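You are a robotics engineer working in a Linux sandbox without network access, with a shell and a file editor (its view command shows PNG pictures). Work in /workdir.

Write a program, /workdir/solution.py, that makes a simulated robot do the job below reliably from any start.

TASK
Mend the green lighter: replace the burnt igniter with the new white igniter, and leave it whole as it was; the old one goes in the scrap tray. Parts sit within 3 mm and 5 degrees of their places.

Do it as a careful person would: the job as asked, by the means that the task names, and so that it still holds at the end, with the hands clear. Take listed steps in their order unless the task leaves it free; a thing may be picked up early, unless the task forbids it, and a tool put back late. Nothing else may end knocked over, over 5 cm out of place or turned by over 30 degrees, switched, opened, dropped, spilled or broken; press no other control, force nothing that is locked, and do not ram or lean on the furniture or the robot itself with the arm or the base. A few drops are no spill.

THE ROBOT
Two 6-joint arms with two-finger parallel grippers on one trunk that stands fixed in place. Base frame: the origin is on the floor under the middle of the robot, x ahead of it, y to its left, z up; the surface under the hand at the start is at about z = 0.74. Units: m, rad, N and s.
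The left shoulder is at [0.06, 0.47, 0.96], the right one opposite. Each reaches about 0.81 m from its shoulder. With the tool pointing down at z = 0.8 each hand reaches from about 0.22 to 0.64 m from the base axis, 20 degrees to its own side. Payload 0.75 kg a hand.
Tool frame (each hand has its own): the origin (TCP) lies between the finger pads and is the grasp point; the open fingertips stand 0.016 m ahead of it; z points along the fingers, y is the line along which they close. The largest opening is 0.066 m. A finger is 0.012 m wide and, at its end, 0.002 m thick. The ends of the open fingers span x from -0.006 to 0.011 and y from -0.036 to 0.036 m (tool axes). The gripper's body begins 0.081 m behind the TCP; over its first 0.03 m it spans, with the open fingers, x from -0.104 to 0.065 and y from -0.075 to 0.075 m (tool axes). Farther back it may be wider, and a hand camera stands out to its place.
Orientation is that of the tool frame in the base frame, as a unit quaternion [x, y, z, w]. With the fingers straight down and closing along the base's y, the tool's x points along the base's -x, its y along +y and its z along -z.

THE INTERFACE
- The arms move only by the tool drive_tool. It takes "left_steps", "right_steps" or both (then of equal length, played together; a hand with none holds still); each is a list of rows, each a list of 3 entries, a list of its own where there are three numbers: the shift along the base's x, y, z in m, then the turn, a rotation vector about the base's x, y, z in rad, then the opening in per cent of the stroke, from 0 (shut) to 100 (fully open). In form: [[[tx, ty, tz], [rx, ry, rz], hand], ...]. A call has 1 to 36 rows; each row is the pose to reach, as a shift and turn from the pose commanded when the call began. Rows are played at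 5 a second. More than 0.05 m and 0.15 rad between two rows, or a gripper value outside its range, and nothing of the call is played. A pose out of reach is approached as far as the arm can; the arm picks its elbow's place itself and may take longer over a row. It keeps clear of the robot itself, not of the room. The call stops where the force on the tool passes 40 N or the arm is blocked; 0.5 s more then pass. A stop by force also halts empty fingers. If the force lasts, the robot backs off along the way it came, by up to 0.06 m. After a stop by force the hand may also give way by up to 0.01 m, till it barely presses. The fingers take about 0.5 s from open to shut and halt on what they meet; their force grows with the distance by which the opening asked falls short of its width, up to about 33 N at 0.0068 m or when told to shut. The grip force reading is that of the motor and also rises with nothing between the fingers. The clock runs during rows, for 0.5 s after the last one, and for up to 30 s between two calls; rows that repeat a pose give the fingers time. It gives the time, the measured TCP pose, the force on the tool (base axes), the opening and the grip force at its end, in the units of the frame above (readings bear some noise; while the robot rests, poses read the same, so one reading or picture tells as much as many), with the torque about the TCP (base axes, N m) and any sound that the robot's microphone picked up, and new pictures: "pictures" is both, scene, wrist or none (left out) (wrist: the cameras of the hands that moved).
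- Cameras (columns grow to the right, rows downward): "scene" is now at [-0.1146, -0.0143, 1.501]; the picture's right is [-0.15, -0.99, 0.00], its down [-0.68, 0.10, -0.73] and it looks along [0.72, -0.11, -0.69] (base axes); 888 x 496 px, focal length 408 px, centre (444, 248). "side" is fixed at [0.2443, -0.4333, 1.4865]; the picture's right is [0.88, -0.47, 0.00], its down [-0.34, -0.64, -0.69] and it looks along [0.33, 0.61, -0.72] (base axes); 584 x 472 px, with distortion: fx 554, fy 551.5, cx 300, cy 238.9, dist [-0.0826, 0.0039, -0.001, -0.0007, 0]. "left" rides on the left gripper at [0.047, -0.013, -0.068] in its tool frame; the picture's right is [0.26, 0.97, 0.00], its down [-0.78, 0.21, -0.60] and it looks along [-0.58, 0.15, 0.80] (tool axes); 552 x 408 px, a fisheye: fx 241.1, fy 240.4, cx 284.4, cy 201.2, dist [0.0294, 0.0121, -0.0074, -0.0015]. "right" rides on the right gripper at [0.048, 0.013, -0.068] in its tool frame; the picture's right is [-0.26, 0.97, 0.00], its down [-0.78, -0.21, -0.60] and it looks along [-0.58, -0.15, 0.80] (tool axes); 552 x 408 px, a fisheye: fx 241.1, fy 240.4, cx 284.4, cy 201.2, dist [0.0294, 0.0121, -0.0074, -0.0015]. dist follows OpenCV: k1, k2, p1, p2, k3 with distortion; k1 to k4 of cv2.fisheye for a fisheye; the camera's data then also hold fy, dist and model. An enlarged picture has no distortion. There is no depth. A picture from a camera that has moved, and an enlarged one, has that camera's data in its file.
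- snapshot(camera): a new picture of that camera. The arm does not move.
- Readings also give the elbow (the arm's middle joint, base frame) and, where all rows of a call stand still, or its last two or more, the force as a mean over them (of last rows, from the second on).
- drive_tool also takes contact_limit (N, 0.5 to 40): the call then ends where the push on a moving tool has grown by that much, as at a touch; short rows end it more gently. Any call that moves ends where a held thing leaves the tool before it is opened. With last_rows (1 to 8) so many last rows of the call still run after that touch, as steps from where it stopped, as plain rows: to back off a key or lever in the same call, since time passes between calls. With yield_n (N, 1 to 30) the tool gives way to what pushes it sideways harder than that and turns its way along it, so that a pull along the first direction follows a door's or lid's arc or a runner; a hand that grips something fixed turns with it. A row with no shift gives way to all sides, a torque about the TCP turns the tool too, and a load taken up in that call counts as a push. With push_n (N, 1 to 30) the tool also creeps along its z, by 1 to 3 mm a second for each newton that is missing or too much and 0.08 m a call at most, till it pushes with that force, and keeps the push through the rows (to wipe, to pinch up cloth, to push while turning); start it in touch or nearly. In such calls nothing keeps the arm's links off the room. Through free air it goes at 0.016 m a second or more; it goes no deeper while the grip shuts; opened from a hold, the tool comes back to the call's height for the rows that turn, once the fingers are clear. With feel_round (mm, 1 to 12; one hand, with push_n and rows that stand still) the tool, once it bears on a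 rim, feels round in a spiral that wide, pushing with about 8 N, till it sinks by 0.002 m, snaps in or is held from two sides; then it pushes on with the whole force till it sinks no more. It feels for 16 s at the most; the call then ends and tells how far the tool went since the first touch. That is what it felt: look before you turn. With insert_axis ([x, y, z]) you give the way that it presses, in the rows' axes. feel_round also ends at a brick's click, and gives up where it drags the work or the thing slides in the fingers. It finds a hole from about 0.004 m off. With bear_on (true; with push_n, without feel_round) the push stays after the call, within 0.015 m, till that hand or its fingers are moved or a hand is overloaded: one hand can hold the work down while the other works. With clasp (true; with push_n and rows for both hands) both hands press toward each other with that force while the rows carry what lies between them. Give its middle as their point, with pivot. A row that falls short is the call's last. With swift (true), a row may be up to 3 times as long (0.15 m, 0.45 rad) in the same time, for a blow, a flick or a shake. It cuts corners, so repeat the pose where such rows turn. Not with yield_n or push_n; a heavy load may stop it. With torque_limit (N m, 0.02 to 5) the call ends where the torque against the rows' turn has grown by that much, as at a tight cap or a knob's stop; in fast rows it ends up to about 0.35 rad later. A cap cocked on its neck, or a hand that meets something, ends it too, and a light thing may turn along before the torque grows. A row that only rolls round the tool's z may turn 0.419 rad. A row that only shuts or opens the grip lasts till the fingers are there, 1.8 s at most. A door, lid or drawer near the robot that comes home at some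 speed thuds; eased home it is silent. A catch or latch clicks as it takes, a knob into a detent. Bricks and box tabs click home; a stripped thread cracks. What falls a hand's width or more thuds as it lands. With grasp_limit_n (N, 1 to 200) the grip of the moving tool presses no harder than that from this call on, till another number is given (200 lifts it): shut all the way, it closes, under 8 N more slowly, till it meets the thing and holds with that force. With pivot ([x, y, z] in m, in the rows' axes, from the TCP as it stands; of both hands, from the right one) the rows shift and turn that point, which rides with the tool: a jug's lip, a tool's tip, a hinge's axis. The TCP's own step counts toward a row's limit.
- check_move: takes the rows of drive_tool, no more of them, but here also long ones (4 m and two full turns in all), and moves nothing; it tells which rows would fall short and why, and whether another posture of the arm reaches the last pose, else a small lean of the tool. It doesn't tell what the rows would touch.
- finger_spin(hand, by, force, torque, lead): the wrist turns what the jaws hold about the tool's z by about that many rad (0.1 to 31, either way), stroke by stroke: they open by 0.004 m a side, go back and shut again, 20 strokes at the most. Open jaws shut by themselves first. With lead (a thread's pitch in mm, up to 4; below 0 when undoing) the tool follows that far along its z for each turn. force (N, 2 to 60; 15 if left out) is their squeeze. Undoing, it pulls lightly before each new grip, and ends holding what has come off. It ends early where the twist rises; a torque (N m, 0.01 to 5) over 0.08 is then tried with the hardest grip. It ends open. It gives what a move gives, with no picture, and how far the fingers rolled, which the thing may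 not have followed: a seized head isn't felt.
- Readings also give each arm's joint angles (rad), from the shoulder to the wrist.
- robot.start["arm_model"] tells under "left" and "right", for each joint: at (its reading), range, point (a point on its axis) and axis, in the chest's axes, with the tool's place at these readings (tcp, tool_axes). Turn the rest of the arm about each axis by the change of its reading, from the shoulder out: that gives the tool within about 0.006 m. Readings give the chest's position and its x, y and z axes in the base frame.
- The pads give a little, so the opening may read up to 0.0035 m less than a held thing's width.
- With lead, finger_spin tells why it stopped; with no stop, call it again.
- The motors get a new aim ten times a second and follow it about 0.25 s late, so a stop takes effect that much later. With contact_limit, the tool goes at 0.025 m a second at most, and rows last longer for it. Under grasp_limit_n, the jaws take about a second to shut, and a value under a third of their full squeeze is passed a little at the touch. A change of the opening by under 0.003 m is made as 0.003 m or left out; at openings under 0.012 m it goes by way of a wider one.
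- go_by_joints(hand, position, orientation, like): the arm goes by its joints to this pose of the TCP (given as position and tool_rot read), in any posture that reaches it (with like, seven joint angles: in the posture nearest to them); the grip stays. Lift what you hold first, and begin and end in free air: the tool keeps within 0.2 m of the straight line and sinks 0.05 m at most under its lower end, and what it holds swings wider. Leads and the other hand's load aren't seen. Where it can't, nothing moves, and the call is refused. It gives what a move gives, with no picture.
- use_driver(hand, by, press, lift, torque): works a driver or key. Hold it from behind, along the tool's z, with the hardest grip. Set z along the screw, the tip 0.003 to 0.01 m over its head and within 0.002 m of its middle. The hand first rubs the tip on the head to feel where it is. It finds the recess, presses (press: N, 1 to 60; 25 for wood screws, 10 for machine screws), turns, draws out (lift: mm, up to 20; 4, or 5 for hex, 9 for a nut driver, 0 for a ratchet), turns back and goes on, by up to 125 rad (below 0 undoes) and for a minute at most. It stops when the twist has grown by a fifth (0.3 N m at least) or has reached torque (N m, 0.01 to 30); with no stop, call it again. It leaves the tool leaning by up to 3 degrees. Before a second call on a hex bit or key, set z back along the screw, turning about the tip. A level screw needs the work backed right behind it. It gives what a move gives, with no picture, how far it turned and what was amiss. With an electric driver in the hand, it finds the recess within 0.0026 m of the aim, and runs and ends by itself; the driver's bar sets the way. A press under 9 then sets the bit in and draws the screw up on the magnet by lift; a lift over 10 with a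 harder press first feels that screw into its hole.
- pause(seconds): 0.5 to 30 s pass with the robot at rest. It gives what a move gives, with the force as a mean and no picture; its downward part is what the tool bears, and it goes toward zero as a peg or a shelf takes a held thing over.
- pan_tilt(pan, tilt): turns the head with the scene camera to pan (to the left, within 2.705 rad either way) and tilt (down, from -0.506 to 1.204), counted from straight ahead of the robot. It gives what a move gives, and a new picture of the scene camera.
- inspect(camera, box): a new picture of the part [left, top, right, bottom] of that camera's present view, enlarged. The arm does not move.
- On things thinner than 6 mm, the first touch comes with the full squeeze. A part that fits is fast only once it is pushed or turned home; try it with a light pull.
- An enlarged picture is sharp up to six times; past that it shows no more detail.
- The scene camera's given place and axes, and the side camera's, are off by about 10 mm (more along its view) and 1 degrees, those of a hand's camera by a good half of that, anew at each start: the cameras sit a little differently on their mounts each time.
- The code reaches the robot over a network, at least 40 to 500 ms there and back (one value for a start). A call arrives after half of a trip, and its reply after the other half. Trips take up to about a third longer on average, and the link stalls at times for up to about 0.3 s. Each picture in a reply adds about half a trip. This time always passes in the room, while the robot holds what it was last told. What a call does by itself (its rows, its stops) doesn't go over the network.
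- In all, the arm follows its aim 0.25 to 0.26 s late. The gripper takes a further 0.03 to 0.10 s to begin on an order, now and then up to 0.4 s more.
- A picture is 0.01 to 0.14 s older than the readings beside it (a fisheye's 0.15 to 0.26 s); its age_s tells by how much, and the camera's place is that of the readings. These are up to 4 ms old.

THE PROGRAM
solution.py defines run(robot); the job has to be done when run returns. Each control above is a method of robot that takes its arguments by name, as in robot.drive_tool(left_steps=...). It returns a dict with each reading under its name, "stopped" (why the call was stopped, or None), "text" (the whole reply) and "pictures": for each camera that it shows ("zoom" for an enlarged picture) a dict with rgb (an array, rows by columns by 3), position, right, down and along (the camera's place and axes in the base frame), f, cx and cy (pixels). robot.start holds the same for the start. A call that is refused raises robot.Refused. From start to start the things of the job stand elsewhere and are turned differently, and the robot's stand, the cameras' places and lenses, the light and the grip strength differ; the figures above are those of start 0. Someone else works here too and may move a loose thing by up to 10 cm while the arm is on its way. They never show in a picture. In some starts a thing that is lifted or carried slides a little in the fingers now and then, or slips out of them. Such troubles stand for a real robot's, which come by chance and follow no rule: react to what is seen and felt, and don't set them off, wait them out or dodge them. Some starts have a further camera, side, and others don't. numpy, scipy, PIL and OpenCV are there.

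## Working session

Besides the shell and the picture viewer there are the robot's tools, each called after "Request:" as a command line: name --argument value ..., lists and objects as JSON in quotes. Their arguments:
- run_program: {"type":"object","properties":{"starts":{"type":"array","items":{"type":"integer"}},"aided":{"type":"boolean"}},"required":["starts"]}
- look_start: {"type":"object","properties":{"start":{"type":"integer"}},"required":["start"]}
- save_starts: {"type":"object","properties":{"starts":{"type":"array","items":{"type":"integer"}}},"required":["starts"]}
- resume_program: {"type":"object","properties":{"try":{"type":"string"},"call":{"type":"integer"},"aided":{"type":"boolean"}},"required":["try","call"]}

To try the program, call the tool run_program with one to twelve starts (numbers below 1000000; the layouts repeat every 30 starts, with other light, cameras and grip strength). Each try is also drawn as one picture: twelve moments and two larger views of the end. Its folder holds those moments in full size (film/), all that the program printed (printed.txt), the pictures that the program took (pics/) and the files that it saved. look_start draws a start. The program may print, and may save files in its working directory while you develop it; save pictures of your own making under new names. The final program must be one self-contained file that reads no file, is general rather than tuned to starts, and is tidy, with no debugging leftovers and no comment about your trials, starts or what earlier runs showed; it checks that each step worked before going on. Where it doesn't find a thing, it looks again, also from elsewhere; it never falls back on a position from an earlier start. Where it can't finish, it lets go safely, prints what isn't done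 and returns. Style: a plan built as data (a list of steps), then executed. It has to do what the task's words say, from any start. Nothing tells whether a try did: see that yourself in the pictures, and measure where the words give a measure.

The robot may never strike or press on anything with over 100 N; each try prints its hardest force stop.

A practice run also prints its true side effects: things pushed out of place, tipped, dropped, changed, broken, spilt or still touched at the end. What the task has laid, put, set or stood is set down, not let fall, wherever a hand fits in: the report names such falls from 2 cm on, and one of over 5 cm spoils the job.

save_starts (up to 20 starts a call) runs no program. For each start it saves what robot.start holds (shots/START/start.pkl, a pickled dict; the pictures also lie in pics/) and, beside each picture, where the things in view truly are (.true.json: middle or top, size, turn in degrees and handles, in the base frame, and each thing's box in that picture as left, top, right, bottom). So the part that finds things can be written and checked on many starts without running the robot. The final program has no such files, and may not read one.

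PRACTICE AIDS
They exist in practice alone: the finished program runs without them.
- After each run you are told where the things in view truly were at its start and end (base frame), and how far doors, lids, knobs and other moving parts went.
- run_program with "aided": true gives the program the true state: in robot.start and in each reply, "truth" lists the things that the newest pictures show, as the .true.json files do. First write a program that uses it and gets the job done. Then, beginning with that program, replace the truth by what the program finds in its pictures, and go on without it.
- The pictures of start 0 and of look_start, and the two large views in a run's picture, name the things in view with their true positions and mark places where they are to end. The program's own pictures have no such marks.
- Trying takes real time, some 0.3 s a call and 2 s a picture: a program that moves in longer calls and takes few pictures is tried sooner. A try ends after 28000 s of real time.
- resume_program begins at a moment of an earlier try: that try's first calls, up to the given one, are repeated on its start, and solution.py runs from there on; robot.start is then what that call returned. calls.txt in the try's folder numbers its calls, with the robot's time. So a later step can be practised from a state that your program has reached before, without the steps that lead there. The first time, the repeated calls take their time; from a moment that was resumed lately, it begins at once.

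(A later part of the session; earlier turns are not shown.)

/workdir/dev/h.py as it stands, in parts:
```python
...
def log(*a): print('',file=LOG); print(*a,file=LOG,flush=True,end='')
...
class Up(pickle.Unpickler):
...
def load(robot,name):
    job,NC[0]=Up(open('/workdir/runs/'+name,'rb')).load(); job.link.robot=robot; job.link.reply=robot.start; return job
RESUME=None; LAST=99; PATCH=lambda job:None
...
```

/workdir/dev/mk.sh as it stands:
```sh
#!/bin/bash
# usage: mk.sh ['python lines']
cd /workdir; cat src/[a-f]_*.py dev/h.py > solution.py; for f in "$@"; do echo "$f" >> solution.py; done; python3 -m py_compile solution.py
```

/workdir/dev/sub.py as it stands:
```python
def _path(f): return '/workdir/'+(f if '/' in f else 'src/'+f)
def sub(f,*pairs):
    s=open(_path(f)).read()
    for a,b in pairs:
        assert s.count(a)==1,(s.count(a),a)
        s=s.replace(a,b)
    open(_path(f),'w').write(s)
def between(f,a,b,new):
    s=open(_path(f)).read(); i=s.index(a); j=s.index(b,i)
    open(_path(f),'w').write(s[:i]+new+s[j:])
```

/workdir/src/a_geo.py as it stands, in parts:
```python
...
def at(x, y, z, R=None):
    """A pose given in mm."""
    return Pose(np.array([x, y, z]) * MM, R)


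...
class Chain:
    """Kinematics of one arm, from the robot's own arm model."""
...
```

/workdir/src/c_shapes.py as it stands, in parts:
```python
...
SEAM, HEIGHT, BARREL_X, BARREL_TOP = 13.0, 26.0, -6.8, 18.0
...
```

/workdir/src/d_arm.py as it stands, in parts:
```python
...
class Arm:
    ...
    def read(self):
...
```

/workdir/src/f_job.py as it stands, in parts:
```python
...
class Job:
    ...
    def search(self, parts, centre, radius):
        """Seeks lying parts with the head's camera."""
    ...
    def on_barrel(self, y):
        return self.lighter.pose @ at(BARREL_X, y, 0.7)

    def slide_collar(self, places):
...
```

```bash
cd /workdir; grep -B12 -A32 'force on the tool passed' runs/070_start44/log.txt | grep -v ' board r' | cut -c1-210 | head -50; grep -A1 'n[0-9]* tip.*left the tool' runs/070_start40/log.txt | cut -c1-330
```

```text
  #347 t402 R n2 tip[349.1 -163.3 751.4] F[-6 -4 4] w40.7  e[-16 36 -14 91 -4 -104] miss [-0.5 -0.4 -0.6 -0.1 0.1 -0.0] 
  #348 t403 R n2 tip[350.5 -163.3 747.8] F[-6 -4 5] w40.7  e[-13 36 -11 92 -5 -104] miss [0.9 -0.5 -0.2 -0.0 -0.0 -0.1] 
    fit[176] #349 R collar r4 ok 0.85 n73 chi0 d[0.1 -0.4 -0.1 -0.0 0.0 -0.2] tipd[-0.0 0.1 0.1] [349.7 -163.2 740.0][0.0 0.0 -0.7]
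  #350 t405 R n5 tip[351.6 -163.2 747.9] F[-4 -3 3] w23.5  e[-13 36 -10 91 1 -104]
    fit[178] #351 L lighter(held) r4 ok 1.00 n150 chi0 d[0.3 -0.5 0.2 -0.1 0.3 -0.2] tipd[0.0 0.0 0.0] [363.6 -37.4 740.2][-0.1 0.3 -3.3]
  #352 t407 R n3 tip[354.7 -118.1 747.4] F[-6 -8 6] w23.5  e[-6 34 -16 77 0 -88] miss [0.5 -1.3 -1.6 0.0 -0.0 -0.1] 
  #353 t408 R n3 tip[356.2 -92.7 747.7] F[-6 -8 3] w23.5  e[-3 30 -13 74 -5 -81] miss [0.1 -0.8 -1.0 -0.0 0.3 0.1] 
  #354 t409 R n2 tip[356.8 -85.6 747.5] F[-8 -9 4] w23.5  e[-2 27 -10 76 -10 -80] miss [-0.0 -0.7 -1.2 -0.2 0.3 0.2] touch
  #355 t410 R n2 tip[358.1 -84.4 747.6] F[-12 -19 11] w23.5  e[4 33 -18 94 -14 -81] miss [1.1 -5.6 -1.1 -0.7 -0.0 0.6] touch
  #356 t411 R n2 tip[360.9 -81.6 747.6] F[-15 -26 17] w23.5  e[11 36 -22 98 -16 -76] miss [2.3 -8.7 -1.2 -0.9 -0.0 0.6] touch
  #357 t412 R n2 tip[363.8 -78.3 747.6] F[1 -1 5] w23.5 stopped in row 2 (right hand): the force on the tool passed its limit at 40 N (the readings are from after the stop); the commanded pose is now the me
   TRUTH white ign [384 34 755] y-93 t0 | red trigg [378 -4 753] y-92 t0 | green cas [378 26 760] y-93 t0 | nose coll [368 -77 752] y178 t90 | scrap tra [485 -135 762] y-90 t0 | green lig [375 -30 749] y-93 t0 
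!!! TROUBLE a move was stopped: stopped in row 2 (right hand): the force on the tool passed its limit at 40 N (the readings are from after the stop); the commanded pose is now the measured one
  #358 t414 R n5 tip[364.3 -78.2 747.6] F[2 2 0] w40.5  e[0 0 -1 -1 4 -3]
  #359 t415 R n2 tip[361.7 -73.0 753.8] F[2 2 -6] w40.5  e[0 -30 -1 1 9 -5] miss [-2.6 5.2 -5.8 1.5 0.4 0.8] touch
  #360 t416 R n3 tip[362.5 -67.9 790.6] F[-2 -2 -6] w40.5  e[-4 -30 -2 2 8 -11] miss [-1.9 10.3 -2.4 2.1 0.4 1.0] 
  #361 t418 L n5 tip[374.0 21.2 745.9] F[-2 3 0] w65.9  e[-1 0 1 6 0 -3]
  #362 t419 L n2 tip[373.5 16.0 758.5] F[0 1 -5] w65.9  e[-1 -37 5 5 -1 -5] miss [-0.5 -5.2 0.5 -1.3 0.1 -0.6] touch
  #363 t420 L n3 tip[377.5 9.8 799.7] F[0 1 -6] w65.9  e[0 -39 9 -1 -1 0] miss [3.4 -11.4 6.7 -2.4 -0.5 -0.8] 
=== 10 push the collar home (call 363)
  #364 t424 L n15 tip[330.6 336.5 911.7] F[9 -2 -4] w65.9  e[-11 -7 26 -15 -16 -14] miss [0.6 -3.5 11.7 -1.1 -1.0 0.4] 
  #365 t426 R n5 tip[378.6 -3.6 846.7] F[-8 -10 0] w65.5  e[4 -3 7 2 3 -5] miss [3.7 -1.9 -6.3 -0.4 0.3 -0.1] 
    seek lighter 0.98 [370.7 -25.2 740.0][0.0 0.0 -3.7]
    fit[181] #366 R lighter r4 ok 0.99 n178 chi1 d[0.6 1.6 0.1 0.1 -0.1 0.7] tipd[0.2 -0.1 -0.2] [371.4 -23.9 740.0][0.0 -0.0 -3.1]
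  #367 t428 R n6 tip[361.5 -111.5 848.2] F[8 7 -4] w65.5  e[-3 -33 24 0 -7 -11] miss [-0.1 2.0 5.2 0.5 0.0 -0.1] 
    seek collar 0.84 [365.6 -73.7 740.0][0.0 0.0 -2.4]
    fit[183] #368 R collar r4 ok 0.78 n67 chi0 d[-1.0 -0.5 -0.2 0.0 -0.0 0.6] tipd[0.0 0.1 0.2] [364.6 -74.1 740.0][0.0 -0.0 -1.8]
  #369 t431 R n9 tip[329.9 -298.1 904.2] F[9 3 -2] w65.5  e[-1 -22 22 -18 -8 -1] miss [-0.1 1.9 4.2 0.9 -0.4 -0.0] 
  #370 t434 L n12 tip[376.0 83.3 835.5] F[-8 8 0] w65.9  e[4 13 -1 -10 1 11] miss [1.2 7.9 -17.5 1.3 0.3 -0.3] 
    seek lighter 0.99 [370.6 -31.2 740.0][0.0 0.0 -3.7]
    fit[185] #371 L lighter r4 ok 1.00 n166 chi0 d[0.0 0.7 -0.2 0.0 0.0 0.2] tipd[-0.0 -0.1 0.2] [370.6 -30.7 740.0][0.0 -0.0 -3.5]
  #372 t436 L n4 tip[371.5 21.9 795.5] F[-6 8 3] w65.9  e[0 11 0 3 -8 -2] miss [-1.7 0.7 -1.5 0.5 0.3 0.1] 
    fit[186] #373 L lighter r4 ok 1.00 n184 chi0 d[-0.2 -0.2 -0.1 0.0 0.0 -0.1] tipd[0.0 0.0 0.1] [370.5 -30.9 740.0][0.0 0.0 -3.6]
  #374 t438 L n2 tip[374.2 22.0 774.5] F[1 -2 4] w65.9  e[-3 16 10 6 -6 -9] miss [0.8 1.0 1.5 0.0 -0.2 0.1] 
    fit[188] #375 L lighter r4 ok 0.99 n183 chi0 d[0.3 -0.2 0.1 0.0 0.0 0.0] tipd[-0.1 0.1 -0.1] [371.0 -31.1 740.0][0.0 0.0 -3.5]
  #376 t439 L n2 tip[373.5 21.7 760.0] F[-4 6 4] w65.9  e[2 17 -8 3 -1 -7] miss [0.1 0.9 -0.0 -0.1 -0.1 0.1] 
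  #377 t440 L n2 tip[373.3 21.6 751.1] F[-4 4 3] w65.9  e[2 18 -9 1 -1 -7] miss [-0.1 0.8 0.1 -0.1 0.0 0.2] 
  #378 t441 L n2 tip[373.3 21.5 747.0] F[-6 6 4] w65.9  e[3 19 -12 -1 1 5] miss [-0.2 0.7 0.0 -0.1 -0.2 -0.4] 
    fit[190] #379 L lighter r4 ok 0.99 n168 chi0 d[0.1 0.4 0.0 0.0 0.0 -0.0] tipd[-0.0 -0.0 -0.0] [370.9 -30.7 740.0][0.0 0.0 -3.5]
  #126 t187 L n2 tip[368.8 -20.7 792.5] F[-2 2 0] w0.0 stopped in row 2 (left hand): the held thing left the tool; the commanded pose is now the measured one
   TRUTH white ign [485 284 757] y-90 t0 | red trigg [372 -19 755] y-93 t2 | green cas [370 9 766] y-93 t5 | nose coll [354 -162 752] y84 t92 | scrap tra [485 -135 762] y-90 t0 | green lig [369 -44 750] y-93 t2 |
--
  #149 t222 L n6 tip[372.4 72.9 795.3] F[3 -3 0] w0.0 stopped in row 6 (left hand): the held thing left the tool; the commanded pose is now the measured one
   TRUTH white ign [485 284 757] y-90 t0 | red trigg [374 -19 753] y-93 t0 | green cas [375 45 763] y-97 t8 | nose coll [354 -161 752] y-4 t90 | scrap tra [485 -135 762] y-90 t0 | green lig [370 -44 749] y-93 t0 |
--
  #319 t463 L n5 tip[403.2 87.1 788.2] F[2 -1 0] w0.0 stopped in row 5 (left hand): the held thing left the tool; the commanded pose is now the measured one
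   TRUTH white ign [379 17 755] y-92 t0 | red trigg [374 -21 753] y-93 t0 | green cas [387 168 757] y-85 t11 | nose coll [354 -161 752] y-4 t90 | scrap tra [485 -135 762] y-90 t0 | green lig [370 -46 749] y-93 t0 | burnt ign [485 -133 761] y-91 t0 | gas tank [369 62 752] y-93 t0 |
```

```bash
cd /workdir; cat > dev/neck.py <<'E'
import re,sys,glob
for r in sys.argv[1:]:
    for d in sorted(glob.glob('runs/%s*'%r)):
        try: t=open(d+'/log.txt').read()
        except: continue
        for sec in re.split(r'\n=== ',t)[1:]:
            if int(sec.split()[0])!=10 or 'lighter(held)' not in sec: continue
            sec=sec[sec.index('lighter(held)'):]; out=[]
            for l in sec.splitlines():
                if re.match(r'  #\d+ t\d+ L',l): break
                m=re.search(r'R n\d.*F\[([^\]]*)\].*miss \[([^\]]*)\]',l)
                if m: v=m.group(2).split(); out.append('%5s %5s %5s'%tuple(v[:3]))
            print(d[5:].ljust(11),*out,sep='|')
E
python3 dev/neck.py 059 065 068 070
```

```text
059_start10|  1.1  -3.8  -1.0| -1.6  -1.1  -0.9| -1.2  -0.9  -0.8|  0.3  -1.7  -0.8|  2.1  -4.7  -0.7|  1.8   0.4  -0.6
059_start11| -1.2  -1.1  -0.9| -0.6  -1.6  -0.9| -0.9   0.9  -1.1| -0.4   1.0  -0.9| -1.2   0.7  -0.8| -1.0   0.3  -0.8
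059_start12| -0.5  -0.7  -0.3|  2.3  -0.3  -0.5|  1.2  -1.2  -0.5|  0.5  -1.5  -0.7|  1.2  -4.8  -0.6|  1.6  -2.9  -0.2
059_start13|  0.3  -3.7  -1.4| -1.4  -0.4  -1.9| -2.1  -0.7  -1.7| -1.5  -0.4  -1.7| -1.5  -0.4  -1.0| -1.6  -0.1  -1.1
059_start14|  1.1  -1.4  -1.0| -0.5  -0.1  -1.1|  0.1   0.2  -0.9|  0.1  -1.9  -1.0|  1.4  -2.6  -0.9|  0.5  -6.1  -0.7
059_start15| -1.1  -1.4  -0.4|  1.5  -1.1  -0.9| -0.0  -0.8  -0.6| -0.9  -0.7  -0.8| -0.3  -4.3  -0.5|  1.9  -5.7  -0.3
065_start18| -0.8  -0.7  -0.9|  1.0  -1.8  -0.8| -0.7   0.5  -1.0| -0.1  -0.5  -0.9|  1.4  -3.4  -0.8|  0.0   0.0  -0.8
065_start19|  3.3  -1.8  -1.8|  2.3  -1.1  -2.1|  0.3   0.2  -1.9|  0.5  -2.1  -2.1|  2.0  -5.2  -1.9|  1.0  -0.6  -1.6
065_start30| -0.4  -2.7  -0.1|  0.3   0.4  -1.0|  1.0  -1.6  -0.8|  2.3  -4.5  -0.4|  2.2  -7.2  -0.8
065_start31|  0.1  -5.1  -1.6| -0.6   0.1  -2.1| -2.2   0.9  -1.9| -1.5  -3.3  -1.8| -0.4  -7.5  -1.8|  0.6  -9.6  -1.7
065_start32| -0.2  -2.9  -1.2| -1.3   1.4  -1.0| -0.1   0.1  -1.0|  0.4  -1.9  -1.2|  2.5  -4.8  -0.9|  0.3   0.1  -0.4
065_start33| -0.0  -2.1  -1.0|  0.7   0.0  -1.0| -1.0   0.7  -0.9|  0.0  -1.1  -1.1|  2.4  -3.3  -0.8|  0.3  -0.1  -0.5
068_start34| -0.1  -0.2  -0.7| -1.2  -0.4  -0.4|  0.6  -0.8  -0.2|  0.5  -1.3  -0.3|  1.2  -4.2  -0.5|  0.9  -6.2  -0.2
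068_start35|  0.3  -0.1  -0.8| -0.6   0.8  -0.7| -0.4  -0.5  -0.7| -1.4  -1.0  -0.6|  0.2  -4.6  -0.7|  0.5  -4.3  -0.8
068_start36| -2.2  -3.2  -0.8| -0.1  -1.0  -1.2| -0.4  -0.2  -0.9|  0.3  -1.5  -1.1|  1.9  -4.7  -0.7|  1.7  -1.5  -0.5
068_start37|  0.2  -2.4  -0.6|  0.1  -0.4  -0.4|  1.8  -0.3  -0.5|  1.4  -1.0  -0.3|  2.1  -4.8  -0.3|  0.9  -1.1  -0.4
068_start39|  1.8  -0.7  -0.7| -0.5   0.0  -0.7|  0.4  -1.2  -0.9|  0.3  -1.8  -0.6|  1.0  -4.9  -0.7|  1.0  -1.2  -0.4
070_start38| -0.8  -0.6  -0.9| -0.3   0.8  -0.8|  0.2  -0.8  -0.7| -0.5  -0.9  -0.8|  1.2  -4.5  -0.6|  0.7  -0.6  -0.4
070_start40| -0.2  -1.4  -1.0| -0.1   0.8  -1.2|  0.1  -0.5  -1.2|  1.3  -2.6  -0.9| -1.0  -1.1  -0.5
070_start41| -0.4  -1.8  -1.0| -1.4  -0.4  -1.0| -0.9  -1.4  -1.0| -0.9  -1.0  -0.8|  0.5  -4.1  -0.7| -0.7  -0.6  -0.8
070_start42|  1.3  -0.5  -0.8|  0.6  -0.0  -0.7|  0.4   0.8  -0.3| -0.5  -1.1  -0.4|  0.8  -4.9  -0.4| -0.2  -1.3  -0.6
070_start43|  0.9  -0.9  -0.7| -0.3  -1.0  -0.4| -0.6   0.3  -0.4|  0.5  -1.0  -0.6|  2.4  -4.2  -0.7|  0.8  -0.7  -0.4
070_start44|  0.5  -1.3  -1.6|  0.1  -0.8  -1.0| -0.0  -0.7  -1.2|  1.1  -5.6  -1.1|  2.3  -8.7  -1.2| -2.6   5.2  -5.8| -1.9  10.3  -2.4
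070_start44| -0.3   1.8   0.2| -0.5   1.0  -0.1| -0.4   0.0  -0.4
```

```bash
cd /workdir; bash dev/mk.sh "RESUME=('070_start44',10)" "LAST=10" "Job.on_barrel=lambda s,y: s.lighter.pose@at(BARREL_X,y,np.interp(y,[-100,-55,-37],[0.7,1.7,2.7]))" && echo ok
```

```text
ok
```

Request:
resume_program --try "070_start44" --call 322 --aided true

```text
start 44: the program ran to its end; ended at 446 s after 65 calls; force stops 0; side effects: gl shell was pushed out of place; picture: runs/071_start44/film.png
truly, at the start (base frame, m): white igniter middle [0.485, 0.284, 0.757], turned -90.0 degrees; red trigger middle [0.575, 0.171, 0.764], turned -90.0 degrees; green case cover middle [0.572, 0.202, 0.771], turned -90.0 degrees; nose collar middle [0.565, 0.116, 0.764], turned 88.0 degrees; scrap tray top [0.485, -0.135, 0.755], turned -90.0 degrees; scrap tray middle [0.485, -0.135, 0.762], turned -90.0 degrees; gas lighter board middle [0.555, 0.12, 0.745], turned -90.0 degrees; green lighter middle [0.572, 0.146, 0.76], turned -90.0 degrees
truly, at the end (base frame, m): white igniter middle [0.384, 0.023, 0.755], turned -94.0 degrees; red trigger middle [0.378, -0.015, 0.753], turned -93.0 degrees; green case cover middle [0.378, 0.015, 0.76], turned -94.0 degrees; nose collar middle [0.365, -0.07, 0.753], turned 176.0 degrees; scrap tray top [0.485, -0.135, 0.755], turned -90.0 degrees; green lighter middle [0.374, -0.041, 0.749], turned -94.0 degrees; scrap tray middle [0.485, -0.135, 0.762], turned -90.0 degrees; gas lighter board middle [0.555, 0.12, 0.745], turned -90.0 degrees; gas lighter leaflet middle [0.801, 0.083, 0.873], turned -91.0 degrees
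10@322 f22 11@387 cpu 2
```

```bash
cd /workdir; python3 dev/neck.py 071; grep -A9 'lighter(held)' runs/071_start44/log.txt | cut -c1-150 | head -12;  grep -E '^  #3[67]' runs/071_start44/log.txt | cut -c1-120 | tail -12
```

```text
071_start44| -0.6  -1.1  -1.6|  0.8  -1.1  -2.0| -0.1   0.2  -0.9| -2.2   0.3  -1.9| -2.4   1.2  -2.0| -2.6  -2.0  -1.9
    fit[20] #351 L lighter(held) r4 ok 0.99 n151 chi0 d[0.2 -0.8 0.2 -0.0 0.2 -0.2] tipd[0.0 0.0 0.0] [363.2 -37.5 740.2][-0.0 0.2 -3.5]
    fit[21] #351 L board r6 ok 1.00 n23 chi0 d[0.2 -0.2 0.2 0.0 -0.0 -0.1] tipd[-0.1 -0.0 -0.1] 
  #352 t407 R n3 tip[352.6 -117.3 747.7] F[-6 -7 5] w23.5  e[-6 33 -15 77 -3 -85] miss [-0.6 -1.1 -1.6 -0.0 0.1 0.3] 
  #353 t408 R n3 tip[355.9 -92.4 747.9] F[-7 -7 3] w23.5  e[-4 29 -14 73 1 -78] miss [0.8 -1.1 -2.0 -0.1 -0.0 0.0] 
  #354 t409 R n2 tip[355.5 -84.1 749.3] F[-8 -7 3] w23.5  e[-5 27 -12 76 -1 -80] miss [-0.1 0.2 -0.9 -0.1 0.1 0.1] touch
  #355 t410 R n2 tip[353.8 -78.1 748.7] F[-8 -8 3] w23.5  e[-10 26 -12 86 -4 -93] miss [-2.2 0.3 -1.9 -0.4 0.3 0.1] touch
  #356 t411 R n2 tip[354.1 -72.1 748.9] F[-7 -8 2] w23.5  e[-9 23 -8 90 -9 -98] miss [-2.4 1.2 -2.0 -0.3 0.8 -0.4] touch
  #357 t412 R n2 tip[354.1 -71.3 749.0] F[-9 -10 1] w23.5  e[-6 22 -17 85 -10 -87] miss [-2.6 -2.0 -1.9 -0.6 0.3 0.5] touch
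  #358 t413 L n2 tip[366.1 14.7 746.7] F[-6 10 6] w49.1  e[4 19 -8 39 -5 -48]
  #359 t414 R n2 tip[352.7 -68.8 748.7] F[-6 -8 4] w23.5  e[-3 29 -7 90 -11 -96]
--
    fit[22] #379 L lighter(held) r4 ok 0.75 n113 chi3 d[0.2 -1.0 -1.5 0.1 -0.1 -0.1] tipd[0.0 0.0 0.0] [364.0 -37.2 740.6][0.4 -0.2 -4.7]
  #367 t423 R n2 tip[352.6 -67.9 748.9] F[0 -10 -4] w23.5  e[10 -3 -14 95 -14 -101]
  #368 t424 L n2 tip[365.6 13.8 746.9] F[4 9 -2] w48.9  e[21 -23 -11 62 -12 -55]
  #369 t425 R n2 tip[352.5 -68.0 749.1] F[5 -7 -3] w23.5  e[13 -10 -16 96 -14 -102]
  #370 t426 L n2 tip[365.2 13.8 747.0] F[7 7 -4] w48.9  e[24 -30 -13 67 -12 -61]
  #371 t427 R n2 tip[352.1 -68.1 749.5] F[4 -8 -5] w23.5  e[17 -17 -18 95 -16 -102]
  #372 t428 L n2 tip[365.0 13.9 747.2] F[4 12 -6] w48.9  e[29 -37 -15 66 -14 -59]
  #373 t429 R n2 tip[351.6 -68.0 749.6] F[0 -15 -5] w23.5  e[19 -19 -20 100 -14 -107]
  #374 t430 L n2 tip[365.3 13.8 748.0] F[8 8 -5] w48.9  e[34 -37 -16 66 -14 -57]
  #375 t431 R n2 tip[351.4 -67.6 750.1] F[2 -14 -5] w23.5  e[22 -20 -22 98 -16 -100]
  #376 t432 L n2 tip[364.7 13.7 748.4] F[2 17 -3] w48.9 heard: snap e[36 -37 -19 69 -13 -61]
  #377 t433 R n2 tip[351.4 -67.2 750.9] F[-3 -20 -4] w23.5  e[26 -20 -23 95 -16 -100]
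  #378 t434 L n2 tip[367.5 15.8 749.1] F[-9 14 6] w48.9  e[-4 -6 1 53 -19 -30]
```

```bash
cd /workdir; tail -1 runs/065_start31/printed.txt; tail -1 runs/068_start34/printed.txt; cat >> dev/h.py <<'E'
def pickrun(robot,cands):
    """choose the saved state whose try matches this start"""
    for run,step in cands:
        job,_=Up(open('/workdir/runs/%s/state%d.pkl'%(run,step),'rb')).load()
        q=np.array(robot.start['right_joint angles'])[Chain.JOINTS]; l=np.array(robot.start['left_joint angles'])[Chain.JOINTS]
        yield np.abs(job.right.q-q).sum()+np.abs(job.left.q-l).sum(),(run,step)
_run=run
def run(robot):
    global RESUME
    if isinstance(RESUME,list): RESUME=min(pickrun(robot,RESUME))[1]; print('resumed',RESUME)
    _run(robot)
E
bash dev/mk.sh "RESUME=[('065_start31',10),('068_start34',10),('059_start15',10)]" "LAST=10" "Job.on_barrel=lambda s,y: s.lighter.pose@at(BARREL_X,y,np.interp(y,[-100,-55,-37],[0.7,1.7,2.7]))" && echo ok;  tail -1 runs/059_start15/printed.txt
```

```text
0@0 1@12 2@40 f20 3@92 f6 4@123 5@134 6@159 7@190 8@219 9@252 f8 10@295 f18 11@355 12@380 cpu 21
0@0 1@12 2@36 f22 3@103 f12 4@152 5@163 6@188 7@215 8@250 9@283 f12 10@326 f24 11@401 12@426 cpu 20
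ok
0@0 1@12 2@37 f24 3@91 f10 4@130 5@141 6@166 7@191 8@245 9@274 f14 10@338 f24 11@400 12@425 cpu 33
```

Request:
resume_program --try "065_start31" --call 295 --aided true

```text
start 31: the program ran to its end; ended at 466 s after 63 calls; force stops 0; side effects: gl shell was pushed out of place; picture: runs/072_start31/film.png
truly, at the start (base frame, m): white igniter middle [0.485, 0.285, 0.757], turned -90.0 degrees; red trigger middle [0.574, 0.172, 0.764], turned -90.0 degrees; green case cover middle [0.572, 0.202, 0.771], turned -90.0 degrees; nose collar middle [0.565, 0.116, 0.764], turned 88.0 degrees; scrap tray top [0.485, -0.135, 0.755], turned -90.0 degrees; scrap tray middle [0.485, -0.135, 0.762], turned -90.0 degrees; gas lighter board middle [0.555, 0.12, 0.745], turned -90.0 degrees; green lighter middle [0.572, 0.146, 0.76], turned -90.0 degrees
truly, at the end (base frame, m): white igniter middle [0.377, 0.014, 0.755], turned -95.0 degrees; red trigger middle [0.37, -0.025, 0.753], turned -94.0 degrees; green case cover middle [0.37, 0.006, 0.76], turned -94.0 degrees; nose collar middle [0.357, -0.079, 0.753], turned 176.0 degrees; burnt igniter middle [0.489, -0.134, 0.761], turned -90.0 degrees; scrap tray top [0.485, -0.135, 0.755], turned -90.0 degrees; green lighter middle [0.366, -0.05, 0.749], turned -94.0 degrees; scrap tray middle [0.485, -0.135, 0.762], turned -90.0 degrees; gas lighter board middle [0.555, 0.12, 0.745], turned -90.0 degrees; gas lighter leaflet middle [0.813, 0.087, 0.873], turned -91.0 degrees
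resumed ('065_start31', 10)
10@295 f20 11@358 cpu 2
```

Request:
resume_program --try "068_start34" --call 326 --aided true

```text
start 34: the program ran to its end; ended at 418 s after 65 calls; force stops 0; side effects: gl shell was pushed out of place; picture: runs/073_start34/film.png
truly, at the start (base frame, m): white igniter middle [0.485, 0.285, 0.757], turned -90.0 degrees; red trigger middle [0.574, 0.172, 0.764], turned -90.0 degrees; green case cover middle [0.572, 0.202, 0.771], turned -90.0 degrees; nose collar middle [0.565, 0.116, 0.764], turned 88.0 degrees; scrap tray top [0.485, -0.135, 0.755], turned -90.0 degrees; scrap tray middle [0.485, -0.135, 0.762], turned -90.0 degrees; gas lighter board middle [0.555, 0.12, 0.745], turned -90.0 degrees; green lighter middle [0.572, 0.146, 0.76], turned -90.0 degrees
truly, at the end (base frame, m): white igniter middle [0.378, 0.015, 0.755], turned -96.0 degrees; red trigger middle [0.371, -0.023, 0.753], turned -96.0 degrees; green case cover middle [0.372, 0.007, 0.76], turned -96.0 degrees; nose collar middle [0.355, -0.078, 0.753], turned 173.0 degrees; burnt igniter middle [0.485, -0.135, 0.761], turned -91.0 degrees; scrap tray top [0.485, -0.135, 0.755], turned -90.0 degrees; green lighter middle [0.365, -0.048, 0.749], turned -96.0 degrees; scrap tray middle [0.485, -0.135, 0.762], turned -90.0 degrees; gas lighter board middle [0.555, 0.12, 0.745], turned -90.0 degrees
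resumed ('068_start34', 10)
10@326 f22 11@391 cpu 2
```

Request:
resume_program --try "059_start15" --call 338 --aided true

```text
start 15: the program ran to its end; ended at 458 s after 63 calls; force stops 0; side effects: gl shell was pushed out of place; picture: runs/074_start15/film.png
truly, at the start (base frame, m): white igniter middle [0.485, 0.285, 0.757], turned -90.0 degrees; red trigger middle [0.574, 0.172, 0.764], turned -90.0 degrees; green case cover middle [0.572, 0.202, 0.771], turned -90.0 degrees; nose collar middle [0.565, 0.116, 0.764], turned 88.0 degrees; scrap tray top [0.485, -0.135, 0.755], turned -90.0 degrees; scrap tray middle [0.485, -0.135, 0.762], turned -90.0 degrees; green lighter middle [0.572, 0.146, 0.76], turned -90.0 degrees; gas lighter board middle [0.555, 0.12, 0.745], turned -90.0 degrees
truly, at the end (base frame, m): white igniter middle [0.382, 0.013, 0.755], turned -92.0 degrees; red trigger middle [0.377, -0.025, 0.753], turned -92.0 degrees; green case cover middle [0.376, 0.006, 0.76], turned -92.0 degrees; nose collar middle [0.366, -0.08, 0.753], turned 178.0 degrees; scrap tray top [0.485, -0.135, 0.755], turned -90.0 degrees; green lighter middle [0.374, -0.05, 0.749], turned -92.0 degrees; scrap tray middle [0.485, -0.135, 0.762], turned -90.0 degrees; gas lighter board middle [0.555, 0.12, 0.745], turned -90.0 degrees; gas lighter leaflet middle [0.816, 0.118, 0.873], turned -91.0 degrees
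resumed ('059_start15', 10)
10@338 f20 11@401 cpu 2
```

```bash
cd /workdir; python3 dev/neck.py 071 072 073 074; for r in 072_start31 073_start34 074_start15; do grep -A8 'lighter(held)' runs/$r/log.txt | grep '^  #' | cut -c1-100 | head -6; echo; done
```

```text
071_start44| -0.6  -1.1  -1.6|  0.8  -1.1  -2.0| -0.1   0.2  -0.9| -2.2   0.3  -1.9| -2.4   1.2  -2.0| -2.6  -2.0  -1.9
072_start31|  0.1  -2.8  -1.7| -2.8   0.7  -2.5| -1.6  -0.6  -1.9| -0.8  -1.4  -2.0| -0.1  -1.8  -1.9| -0.1  -1.4  -2.0
073_start34|  0.5  -1.4  -1.5| -0.4  -0.5  -0.9|  0.2  -0.8  -0.2| -0.8  -0.4  -1.4| -0.9  -1.1  -1.7| -1.0   0.2  -1.8
074_start15|  0.6  -1.8  -1.0| -0.6  -0.4  -1.4|  0.0  -0.1  -0.7| -1.3   0.4  -1.6| -0.7   0.6  -2.0| -1.3  -0.9  -1.8
  #325 t424 R n3 tip[353.2 -133.6 746.5] F[-6 -6 5] w23.6  e[-6 41 -18 95 3 -103] miss [0.1 -2.8 -1.
  #326 t426 R n3 tip[351.9 -105.2 746.3] F[-6 -6 3] w23.6  e[-11 37 -18 88 7 -98] miss [-2.8 0.7 -2.
  #327 t427 R n2 tip[353.5 -99.6 747.3] F[-6 -7 2] w23.6  e[-11 34 -18 86 3 -94] miss [-1.6 -0.6 -1.
  #328 t428 R n2 tip[354.8 -94.6 747.5] F[-6 -7 2] w23.6  e[-8 34 -17 85 1 -92] miss [-0.8 -1.4 -2.0
  #329 t429 R n2 tip[355.8 -90.0 747.8] F[-5 -8 3] w23.6  e[-7 34 -16 91 -5 -95] miss [-0.1 -1.8 -1.
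  #330 t430 R n2 tip[356.0 -85.7 747.7] F[-6 -7 2] w23.6  e[-7 33 -16 86 -2 -91] miss [-0.1 -1.4 -2.

  #356 t381 R n3 tip[351.9 -129.2 748.0] F[-4 -5 4] w23.4  e[-12 37 -12 100 4 -114] miss [0.5 -1.4 -
  #357 t382 R n3 tip[353.3 -103.4 749.1] F[-5 -5 3] w23.4  e[-12 35 -12 101 3 -114] miss [-0.4 -0.5 
  #358 t384 R n2 tip[354.5 -96.8 750.2] F[-6 -6 3] w23.4  e[-11 35 -13 103 2 -115] miss [0.2 -0.8 -0
  #359 t384 R n2 tip[353.9 -90.5 749.3] F[-6 -6 3] w23.4  e[-13 32 -11 104 1 -115] miss [-0.8 -0.4 -
  #360 t386 R n2 tip[354.6 -86.2 749.3] F[-6 -6 3] w23.4  e[-12 33 -15 101 5 -113] miss [-0.9 -1.1 -
  #361 t386 R n2 tip[355.0 -81.0 749.2] F[-6 -6 3] w23.4  e[-10 29 -7 93 -6 -106] miss [-1.0 0.2 -1.

  #368 t422 R n3 tip[366.8 -132.6 746.9] F[-7 -6 3] w23.5  e[-5 36 -32 47 15 -52] miss [0.6 -1.8 -1.
  #369 t423 R n3 tip[366.5 -106.2 747.2] F[-6 -6 3] w23.5  e[-8 35 -33 49 19 -57] miss [-0.6 -0.4 -1
  #370 t424 R n2 tip[367.3 -99.1 748.2] F[-6 -6 3] w23.5  e[-5 31 -24 58 5 -64] miss [0.0 -0.1 -0.7 
  #371 t425 R n2 tip[366.1 -92.5 747.7] F[-6 -6 3] w23.5  e[-11 31 -26 64 7 -71] miss [-1.3 0.4 -1.6
  #372 t426 R n2 tip[367.0 -87.3 747.6] F[-7 -6 3] w23.5  e[-8 29 -26 58 8 -59] miss [-0.7 0.6 -2.0 
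  #373 t428 R n2 tip[366.9 -84.8 747.9] F[-8 -6 3] w23.5  e[-8 33 -34 54 17 -62] miss [-1.3 -0.9 -1.
```

```bash
cd /workdir; python3 - <<'E'
exec(open('dev/sub.py').read())
sub('f_job.py',
('''        return self.lighter.pose @ at(BARREL_X, y, 0.7)
''','''        """The collar's pose on the barrel: it hangs loose there, and has to be lifted onto the case's neck."""
        return self.lighter.pose @ at(BARREL_X, y, np.interp(y, (-100, -55, -37), (0.7, 1.7, 2.7)))
'''))
E
bash dev/mk.sh && echo ok; cp -r src old/src_075
```

```text
ok
```

Request:
run_program --starts '[45,46,47,48,49,60]' --aided true

```text
start 45: the program ran to its end; ended at 482 s after 401 calls; force stops 0; side effects: none; picture: runs/075_start45/film.png
truly, at the start (base frame, m): white igniter middle [0.485, 0.284, 0.757], turned -90.0 degrees; red trigger middle [0.575, 0.171, 0.764], turned -90.0 degrees; green case cover middle [0.572, 0.202, 0.771], turned -90.0 degrees; nose collar middle [0.565, 0.116, 0.764], turned 88.0 degrees; scrap tray top [0.485, -0.135, 0.755], turned -90.0 degrees; scrap tray middle [0.485, -0.135, 0.762], turned -90.0 degrees; green lighter middle [0.572, 0.146, 0.76], turned -90.0 degrees; gas lighter board middle [0.555, 0.12, 0.745], turned -90.0 degrees
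truly, at the end (base frame, m): white igniter middle [0.578, 0.209, 0.766], turned -90.0 degrees; red trigger middle [0.574, 0.17, 0.764], turned -90.0 degrees; green case cover middle [0.572, 0.201, 0.771], turned -90.0 degrees; nose collar middle [0.564, 0.115, 0.764], turned 179.0 degrees; burnt igniter middle [0.483, -0.134, 0.761], turned -91.0 degrees; scrap tray top [0.485, -0.135, 0.755], turned -90.0 degrees; scrap tray middle [0.485, -0.135, 0.762], turned -90.0 degrees; green lighter middle [0.572, 0.145, 0.76], turned -90.0 degrees; gas lighter board middle [0.555, 0.12, 0.745], turned -90.0 degrees
MENDED
0@0 1@12 2@39 f18 3@90 f6 4@123 5@136 6@163 7@192 8@233 9@264 f12 10@308 f18 11@373 12@400 cpu 20

start 46: the program ran to its end; ended at 466 s after 421 calls; force stops 0; side effects: none; picture: runs/075_start46/film.png
truly, at the start (base frame, m): white igniter middle [0.485, 0.284, 0.757], turned -90.0 degrees; red trigger middle [0.575, 0.171, 0.764], turned -90.0 degrees; green case cover middle [0.572, 0.202, 0.771], turned -90.0 degrees; nose collar middle [0.565, 0.116, 0.764], turned 88.0 degrees; scrap tray top [0.485, -0.135, 0.755], turned -90.0 degrees; green lighter middle [0.572, 0.146, 0.76], turned -90.0 degrees; gas lighter board middle [0.555, 0.12, 0.745], turned -90.0 degrees; scrap tray middle [0.485, -0.135, 0.762], turned -90.0 degrees
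truly, at the end (base frame, m): white igniter middle [0.575, 0.208, 0.766], turned -90.0 degrees; red trigger middle [0.572, 0.17, 0.764], turned -89.0 degrees; green case cover middle [0.569, 0.2, 0.771], turned -90.0 degrees; nose collar middle [0.563, 0.114, 0.764], turned 179.0 degrees; burnt igniter middle [0.484, -0.133, 0.761], turned -91.0 degrees; scrap tray top [0.485, -0.135, 0.755], turned -90.0 degrees; scrap tray middle [0.485, -0.135, 0.762], turned -90.0 degrees; green lighter middle [0.57, 0.144, 0.76], turned -90.0 degrees; gas lighter board middle [0.555, 0.12, 0.745], turned -90.0 degrees
MENDED
0@0 1@12 2@42 f14 3@89 f18 4@130 5@142 6@173 7@202 8@249 9@292 f16 10@340 f10 11@393 12@420 cpu 20

start 47: the program ran to its end; ended at 416 s after 324 calls; force stops 1, the hardest at 40 N; side effects: gl shell was pushed out of place; picture: runs/075_start47/film.png
truly, at the start (base frame, m): white igniter middle [0.485, 0.284, 0.757], turned -90.0 degrees; red trigger middle [0.575, 0.171, 0.764], turned -90.0 degrees; green case cover middle [0.572, 0.202, 0.771], turned -90.0 degrees; nose collar middle [0.565, 0.116, 0.764], turned 88.0 degrees; scrap tray top [0.485, -0.135, 0.755], turned -90.0 degrees; scrap tray middle [0.485, -0.135, 0.762], turned -90.0 degrees; gas lighter board middle [0.555, 0.12, 0.745], turned -90.0 degrees; green lighter middle [0.572, 0.146, 0.76], turned -90.0 degrees
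truly, at the end (base frame, m): gas tank middle [0.377, 0.063, 0.752], turned -95.0 degrees; white igniter middle [0.485, 0.284, 0.757], turned -90.0 degrees; red trigger middle [0.373, -0.224, 0.747], turned -90.0 degrees; green case cover middle [0.369, 0.198, 0.746], turned -89.0 degrees; nose collar middle [0.358, -0.166, 0.752], turned -5.0 degrees; burnt igniter middle [0.373, -0.299, 0.746], turned -88.0 degrees; scrap tray top [0.485, -0.135, 0.755], turned -90.0 degrees; scrap tray middle [0.485, -0.135, 0.762], turned -90.0 degrees; green lighter middle [0.373, -0.046, 0.749], turned -95.0 degrees; gas lighter board middle [0.555, 0.12, 0.745], turned -90.0 degrees
TROUBLE 6 call 196 the right hand can't reach there
TROUBLE 6 call 221 the right hand can't reach there
TROUBLE 6 call 245 the right hand can't reach there
TROUBLE 6 call 268 the right hand can't reach there
TROUBLE 6 call 292 the right hand can't reach there
TROUBLE 6 call 316 the right hand can't reach there
NOT DONE 6
0@0 1@12 2@39 f12 3@88 f8 4@131 5@142 6@170 cpu 18

start 48: the program ran to its end; ended at 386 s after 325 calls; force stops 0; side effects: gl shell was pushed out of place; picture: runs/075_start48/film.png
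truly, at the start (base frame, m): white igniter middle [0.485, 0.284, 0.757], turned -90.0 degrees; red trigger middle [0.575, 0.171, 0.764], turned -90.0 degrees; green case cover middle [0.572, 0.202, 0.771], turned -90.0 degrees; nose collar middle [0.565, 0.116, 0.764], turned 88.0 degrees; scrap tray top [0.485, -0.135, 0.755], turned -90.0 degrees; scrap tray middle [0.485, -0.135, 0.762], turned -90.0 degrees; gas lighter board middle [0.555, 0.12, 0.745], turned -90.0 degrees; green lighter middle [0.572, 0.146, 0.76], turned -90.0 degrees
truly, at the end (base frame, m): gas tank middle [0.369, 0.058, 0.752], turned -94.0 degrees; white igniter middle [0.379, 0.013, 0.755], turned -94.0 degrees; red trigger middle [0.373, -0.024, 0.753], turned -94.0 degrees; green case cover middle [0.535, 0.025, 0.757], turned -91.0 degrees; nose collar middle [0.353, -0.167, 0.752], turned -5.0 degrees; burnt igniter middle [0.483, -0.135, 0.761], turned -92.0 degrees; scrap tray top [0.485, -0.135, 0.755], turned -90.0 degrees; scrap tray middle [0.485, -0.135, 0.762], turned -90.0 degrees; green lighter middle [0.368, -0.05, 0.749], turned -94.0 degrees; gas lighter board middle [0.555, 0.12, 0.745], turned -90.0 degrees
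TROUBLE 9 call 288 the cover isn't where it should be
TROUBLE 9 call 297 the left hand can't reach there
TROUBLE 9 call 304 the cover is out of reach
TROUBLE 9 call 308 the cover is out of reach
TROUBLE 9 call 312 the cover is out of reach
TROUBLE 9 call 321 the left hand can't reach there
NOT DONE 9
0@0 1@12 2@42 f22 3@105 f8 4@142 5@153 6@184 7@213 8@246 9@281 cpu 20

start 49: the program ran to its end; ended at 447 s after 423 calls; force stops 0; side effects: none; picture: runs/075_start49/film.png
truly, at the start (base frame, m): white igniter middle [0.485, 0.284, 0.757], turned -90.0 degrees; red trigger middle [0.575, 0.171, 0.764], turned -90.0 degrees; green case cover middle [0.572, 0.202, 0.771], turned -90.0 degrees; nose collar middle [0.565, 0.116, 0.764], turned 88.0 degrees; scrap tray top [0.485, -0.135, 0.755], turned -90.0 degrees; scrap tray middle [0.485, -0.135, 0.762], turned -90.0 degrees; gas lighter board middle [0.555, 0.12, 0.745], turned -90.0 degrees; green lighter middle [0.572, 0.146, 0.76], turned -90.0 degrees
truly, at the end (base frame, m): white igniter middle [0.578, 0.21, 0.766], turned -90.0 degrees; red trigger middle [0.575, 0.172, 0.764], turned -89.0 degrees; green case cover middle [0.573, 0.203, 0.771], turned -90.0 degrees; nose collar middle [0.566, 0.116, 0.764], turned 178.0 degrees; burnt igniter middle [0.484, -0.136, 0.761], turned -91.0 degrees; scrap tray top [0.485, -0.135, 0.755], turned -90.0 degrees; scrap tray middle [0.485, -0.135, 0.762], turned -90.0 degrees; green lighter middle [0.573, 0.147, 0.76], turned -90.0 degrees; gas lighter board middle [0.555, 0.12, 0.745], turned -90.0 degrees
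MENDED
0@0 1@12 2@38 f14 3@93 f8 4@130 5@142 6@173 7@210 8@241 9@280 f12 10@330 f18 11@395 12@422 cpu 21

start 60: the program ran to its end; ended at 534 s after 397 calls; force stops 0; side effects: none; picture: runs/075_start60/film.png
truly, at the start (base frame, m): white igniter middle [0.485, 0.284, 0.757], turned -90.0 degrees; green case cover middle [0.572, 0.202, 0.771], turned -90.0 degrees; nose collar middle [0.565, 0.116, 0.764], turned 88.0 degrees; scrap tray top [0.485, -0.135, 0.755], turned -90.0 degrees; scrap tray middle [0.485, -0.135, 0.762], turned -90.0 degrees; gas lighter board middle [0.555, 0.12, 0.745], turned -90.0 degrees; green lighter middle [0.572, 0.146, 0.76], turned -90.0 degrees
truly, at the end (base frame, m): white igniter middle [0.579, 0.21, 0.766], turned -90.0 degrees; red trigger middle [0.575, 0.172, 0.764], turned -89.0 degrees; green case cover middle [0.573, 0.202, 0.771], turned -90.0 degrees; nose collar middle [0.566, 0.116, 0.764], turned 178.0 degrees; burnt igniter middle [0.485, -0.134, 0.761], turned -90.0 degrees; scrap tray top [0.485, -0.135, 0.755], turned -90.0 degrees; scrap tray middle [0.485, -0.135, 0.762], turned -90.0 degrees; green lighter middle [0.573, 0.146, 0.76], turned -90.0 degrees; gas lighter board middle [0.555, 0.12, 0.745], turned -90.0 degrees
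MENDED
0@0 1@12 2@38 f14 3@93 f8 4@126 5@138 6@170 7@200 8@235 9@268 f6 10@313 f12 11@368 12@396 cpu 20
```

```bash
cd /workdir; grep -n -B8 -A12 'force on the tool passed' runs/075_start47/log.txt | grep -v ' board r' | cut -c1-200 | head -24; echo ......; awk '/=== 6 /{c++} c==1' runs/075_start47/log.txt | cut -c1-200 | grep -v ' board r' | tail -24
```

```text
165-  #118 t155 R n2 tip[362.6 -95.8 759.1] F[3 2 13] w5.0  e[-14 50 10 79 -5 -96]
166-  #119 t156 R n2 tip[362.7 -95.7 758.7] F[2 0 18] w5.0  e[-14 56 8 73 1 -98]
167-  #120 t157 L n3 tip[373.5 -32.7 760.0] F[-5 5 -13] w49.6  e[-3 -54 3 38 -30 -37]
168-  #121 t158 R n2 tip[362.5 -96.4 758.0] F[4 4 18] w5.0  e[-12 63 6 60 5 -78]
169-  #122 t160 L n2 tip[373.6 -32.9 760.8] F[-3 1 -14] w49.6  e[-4 -60 5 43 -33 -38]
170-  #123 t161 R n2 tip[362.6 -96.5 758.3] F[1 3 22] w5.0  e[-12 71 8 62 5 -88]
171-  #124 t162 L n2 tip[373.7 -33.2 761.3] F[-3 5 -16] w49.6  e[-6 -65 7 51 -36 -44]
172-  #125 t163 R n2 tip[362.6 -96.5 758.5] F[0 0 28] w5.0  e[-11 80 9 60 4 -85]
173:  #126 t164 L n2 tip[376.7 -37.7 771.7] F[-2 3 2] w49.6 heard: pop stopped in row 1 (right hand): the force on the tool passed its limit at 40 N (the readings are from after the stop); the command
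174-  #127 t165 L n3 tip[375.0 -35.8 790.5] F[7 -10 -5] w49.6  e[-5 -41 4 15 4 -8] miss [1.8 -4.0 0.1 -1.6 -0.9 -0.1] 
175-  #128 t167 R n5 tip[362.8 -96.5 758.4] F[1 1 1] w5.0  e[0 0 1 0 0 0]
176-  #129 t168 R n2 tip[360.3 -91.7 766.8] F[1 2 -6] w5.0  e[1 -25 1 9 3 -17] miss [-2.4 4.9 -3.6 1.4 0.4 0.7] touch
177-  #130 t170 R n3 tip[358.4 -92.8 784.3] F[1 -2 -10] w5.0  e[3 -36 -7 4 2 -3] miss [-4.4 3.7 -8.7 1.2 0.9 1.3] 
178-  #131 t171 R n2 tip[367.2 -96.4 799.0] F[0 0 -5] w5.0  e[-3 -26 -2 1 -3 -2] miss [4.4 0.1 6.0 0.6 -0.3 -0.4] 
179-   TRUTH white ign [485 284 757] y-90 t0 | red trigg [377 -20 753] y-95 t0 | green cas [378 7 795] y-92 t5 | nose coll [358 -166 752] y-5 t90 | scrap tra [485 -135 762] y-90 t0 | green lig [372 -4
180-   force 8
181-=== 4 put the cover aside (call 131)
182-  #132 t174 R n11 tip[332.3 -299.9 909.0] F[8 4 -3] w5.0  e[2 -5 11 -12 -11 1] miss [2.3 0.1 9.0 1.1 -0.9 -0.5] 
183-  #133 t176 L n5 tip[372.7 61.3 797.7] F[8 -7 -4] w49.6  e[-4 -28 -6 11 2 -6] miss [-1.2 1.0 4.0 -0.3 -0.1 0.0] 
184-  #134 t178 L n5 tip[370.6 155.1 793.5] F[7 -7 -4] w49.6  e[-4 -21 -7 4 -2 0] miss [-0.5 -0.8 3.1 -0.4 -0.1 -0.1] 
185-    fit[59] #135 L cover(held) r4 ok 0.99 n166 chi7 d[-0.7 -2.7 0.7 -2.5 -0.5 -0.3] tipd[0.0 0.0 0.0] [368.7 132.0 775.9][-2.8 -0.5 -0.4]
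......
    fit[85] #184 R lighter r4 ok 0.99 n120 chi1 d[-0.1 -0.2 -0.3 -0.0 0.1 -0.0] tipd[0.1 0.1 0.3] [372.6 -50.7 740.0][0.0 0.0 -5.6]
  #185 t240 R n2 tip[386.7 12.8 768.8] F[-1 0 -5] w22.1  e[-1 -44 7 9 3 -8] miss [2.0 0.8 -1.3 -0.1 -0.2 -0.2] 
  #186 t241 R n2 tip[383.9 11.6 759.5] F[1 1 4] w22.1  e[-1 2 5 3 4 -2] miss [-0.8 -0.3 -1.5 0.1 0.0 -0.0] 
  #187 t242 R n2 tip[384.8 12.1 757.8] F[-3 -4 3] w22.1  e[-2 6 -7 1 7 2] miss [0.0 0.2 0.8 0.2 -0.3 0.1] 
    fit[87] #188 R lighter r4 ok 0.99 n119 chi0 d[-0.0 0.0 0.1 -0.0 0.0 0.0] tipd[-0.0 0.0 -0.1] [372.6 -50.6 740.0][0.0 0.0 -5.5]
  #189 t244 R n5 tip[385.3 12.2 757.4] F[-7 -8 2] w10.9  e[-2 3 -2 6 3 -3]
    fit[89] #190 R burnt igniter(held) r4 ok 1.00 n54 chi1 d[0.8 0.3 0.5 0.2 0.6 -0.1] tipd[0.0 0.0 0.0] [385.4 12.3 749.5][0.2 0.6 -5.6]
  #191 t246 R n2 tip[385.9 12.1 762.1] F[-1 -1 -6] w10.9  e[-1 -40 -1 5 4 -6] miss [0.6 -0.1 0.7 -0.0 -0.0 -0.1] touch
  #192 t247 R n2 tip[386.2 12.6 770.2] F[-1 0 -6] w10.9  e[-1 -41 4 7 2 -7] miss [0.9 0.4 0.9 -0.1 -0.1 -0.1] touch
  #193 t248 R n2 tip[387.2 13.6 795.7] F[8 8 -6] w10.9  e[-1 -36 3 0 13 -1] miss [1.9 1.4 2.9 0.5 -0.4 -0.2] 
  #194 t250 R n5 tip[435.6 -68.5 797.1] F[8 8 -6] w10.9  e[-3 -32 8 3 2 -7] miss [-1.7 1.2 2.8 0.1 0.2 0.1] 
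  #195 t252 R n5 tip[486.3 -154.5 793.0] F[-10 -4 2] w10.9  e[0 12 -8 -2 -1 -5] miss [-1.1 -1.6 0.2 0.1 0.4 -0.1] 
    seek scrap tray 0.82 [490.4 -137.4 751.0][0.0 0.0 -90.0]
   TRUTH white ign [485 284 757] y-90 t0 | red trigg [373 -224 747] y-90 t0 | green cas [369 198 746] y-89 t0 | nose coll [358 -166 752] y-5 t90 | scrap tra [485 -135 762] y-90 t0 | green lig [373 -46
!!! TROUBLE the right hand can't reach there
  #197 t255 R n5 tip[429.8 -228.1 798.9] F[9 3 -4] w10.9  e[-2 -22 10 -1 -12 -7] miss [1.9 2.1 5.2 0.3 -0.4 0.2] 
  #198 t257 R n5 tip[372.2 -303.7 795.2] F[8 2 -4] w10.9  e[1 -22 17 -11 -20 5] miss [2.4 1.6 2.4 0.6 -0.2 0.2] 
  #199 t258 R n3 tip[365.8 -305.5 759.6] F[3 -1 4] w10.9  e[1 17 14 8 -23 -13] miss [-4.0 -0.2 -2.2 -0.5 0.7 0.4] 
  #200 t260 R n2 tip[370.6 -305.8 752.5] F[-1 0 4] w10.9  e[-4 18 1 -5 -12 -5] miss [0.8 -0.4 -0.4 -0.0 -0.3 -0.4] 
  #201 t261 R n2 tip[370.4 -306.0 747.4] F[-2 -1 6] w10.9  e[-4 23 -2 -4 -10 -5] miss [0.6 -0.6 1.1 -0.1 -0.4 -0.2] touch
  #202 t262 R n2 tip[371.0 -305.4 747.3] F[-4 -1 12] w10.9  e[0 29 -2 -13 -13 5] miss [1.2 -0.0 3.5 0.4 -0.5 -0.1] touch
  #203 t264 R n5 tip[369.4 -305.7 744.3] F[-2 0 4] w21.8  e[1 19 -2 -18 -13 13]
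  #204 t266 R n2 tip[370.7 -306.5 758.1] F[5 2 -7] w21.8  e[2 -18 14 2 -11 -5] miss [1.3 -0.8 1.9 -0.2 -0.5 0.3] touch
  #205 t267 R n3 tip[370.9 -303.9 795.8] F[3 -1 -5] w21.8  e[-2 -16 1 -11 -6 -3] miss [1.5 1.8 2.8 0.2 -0.7 -0.1] 
```

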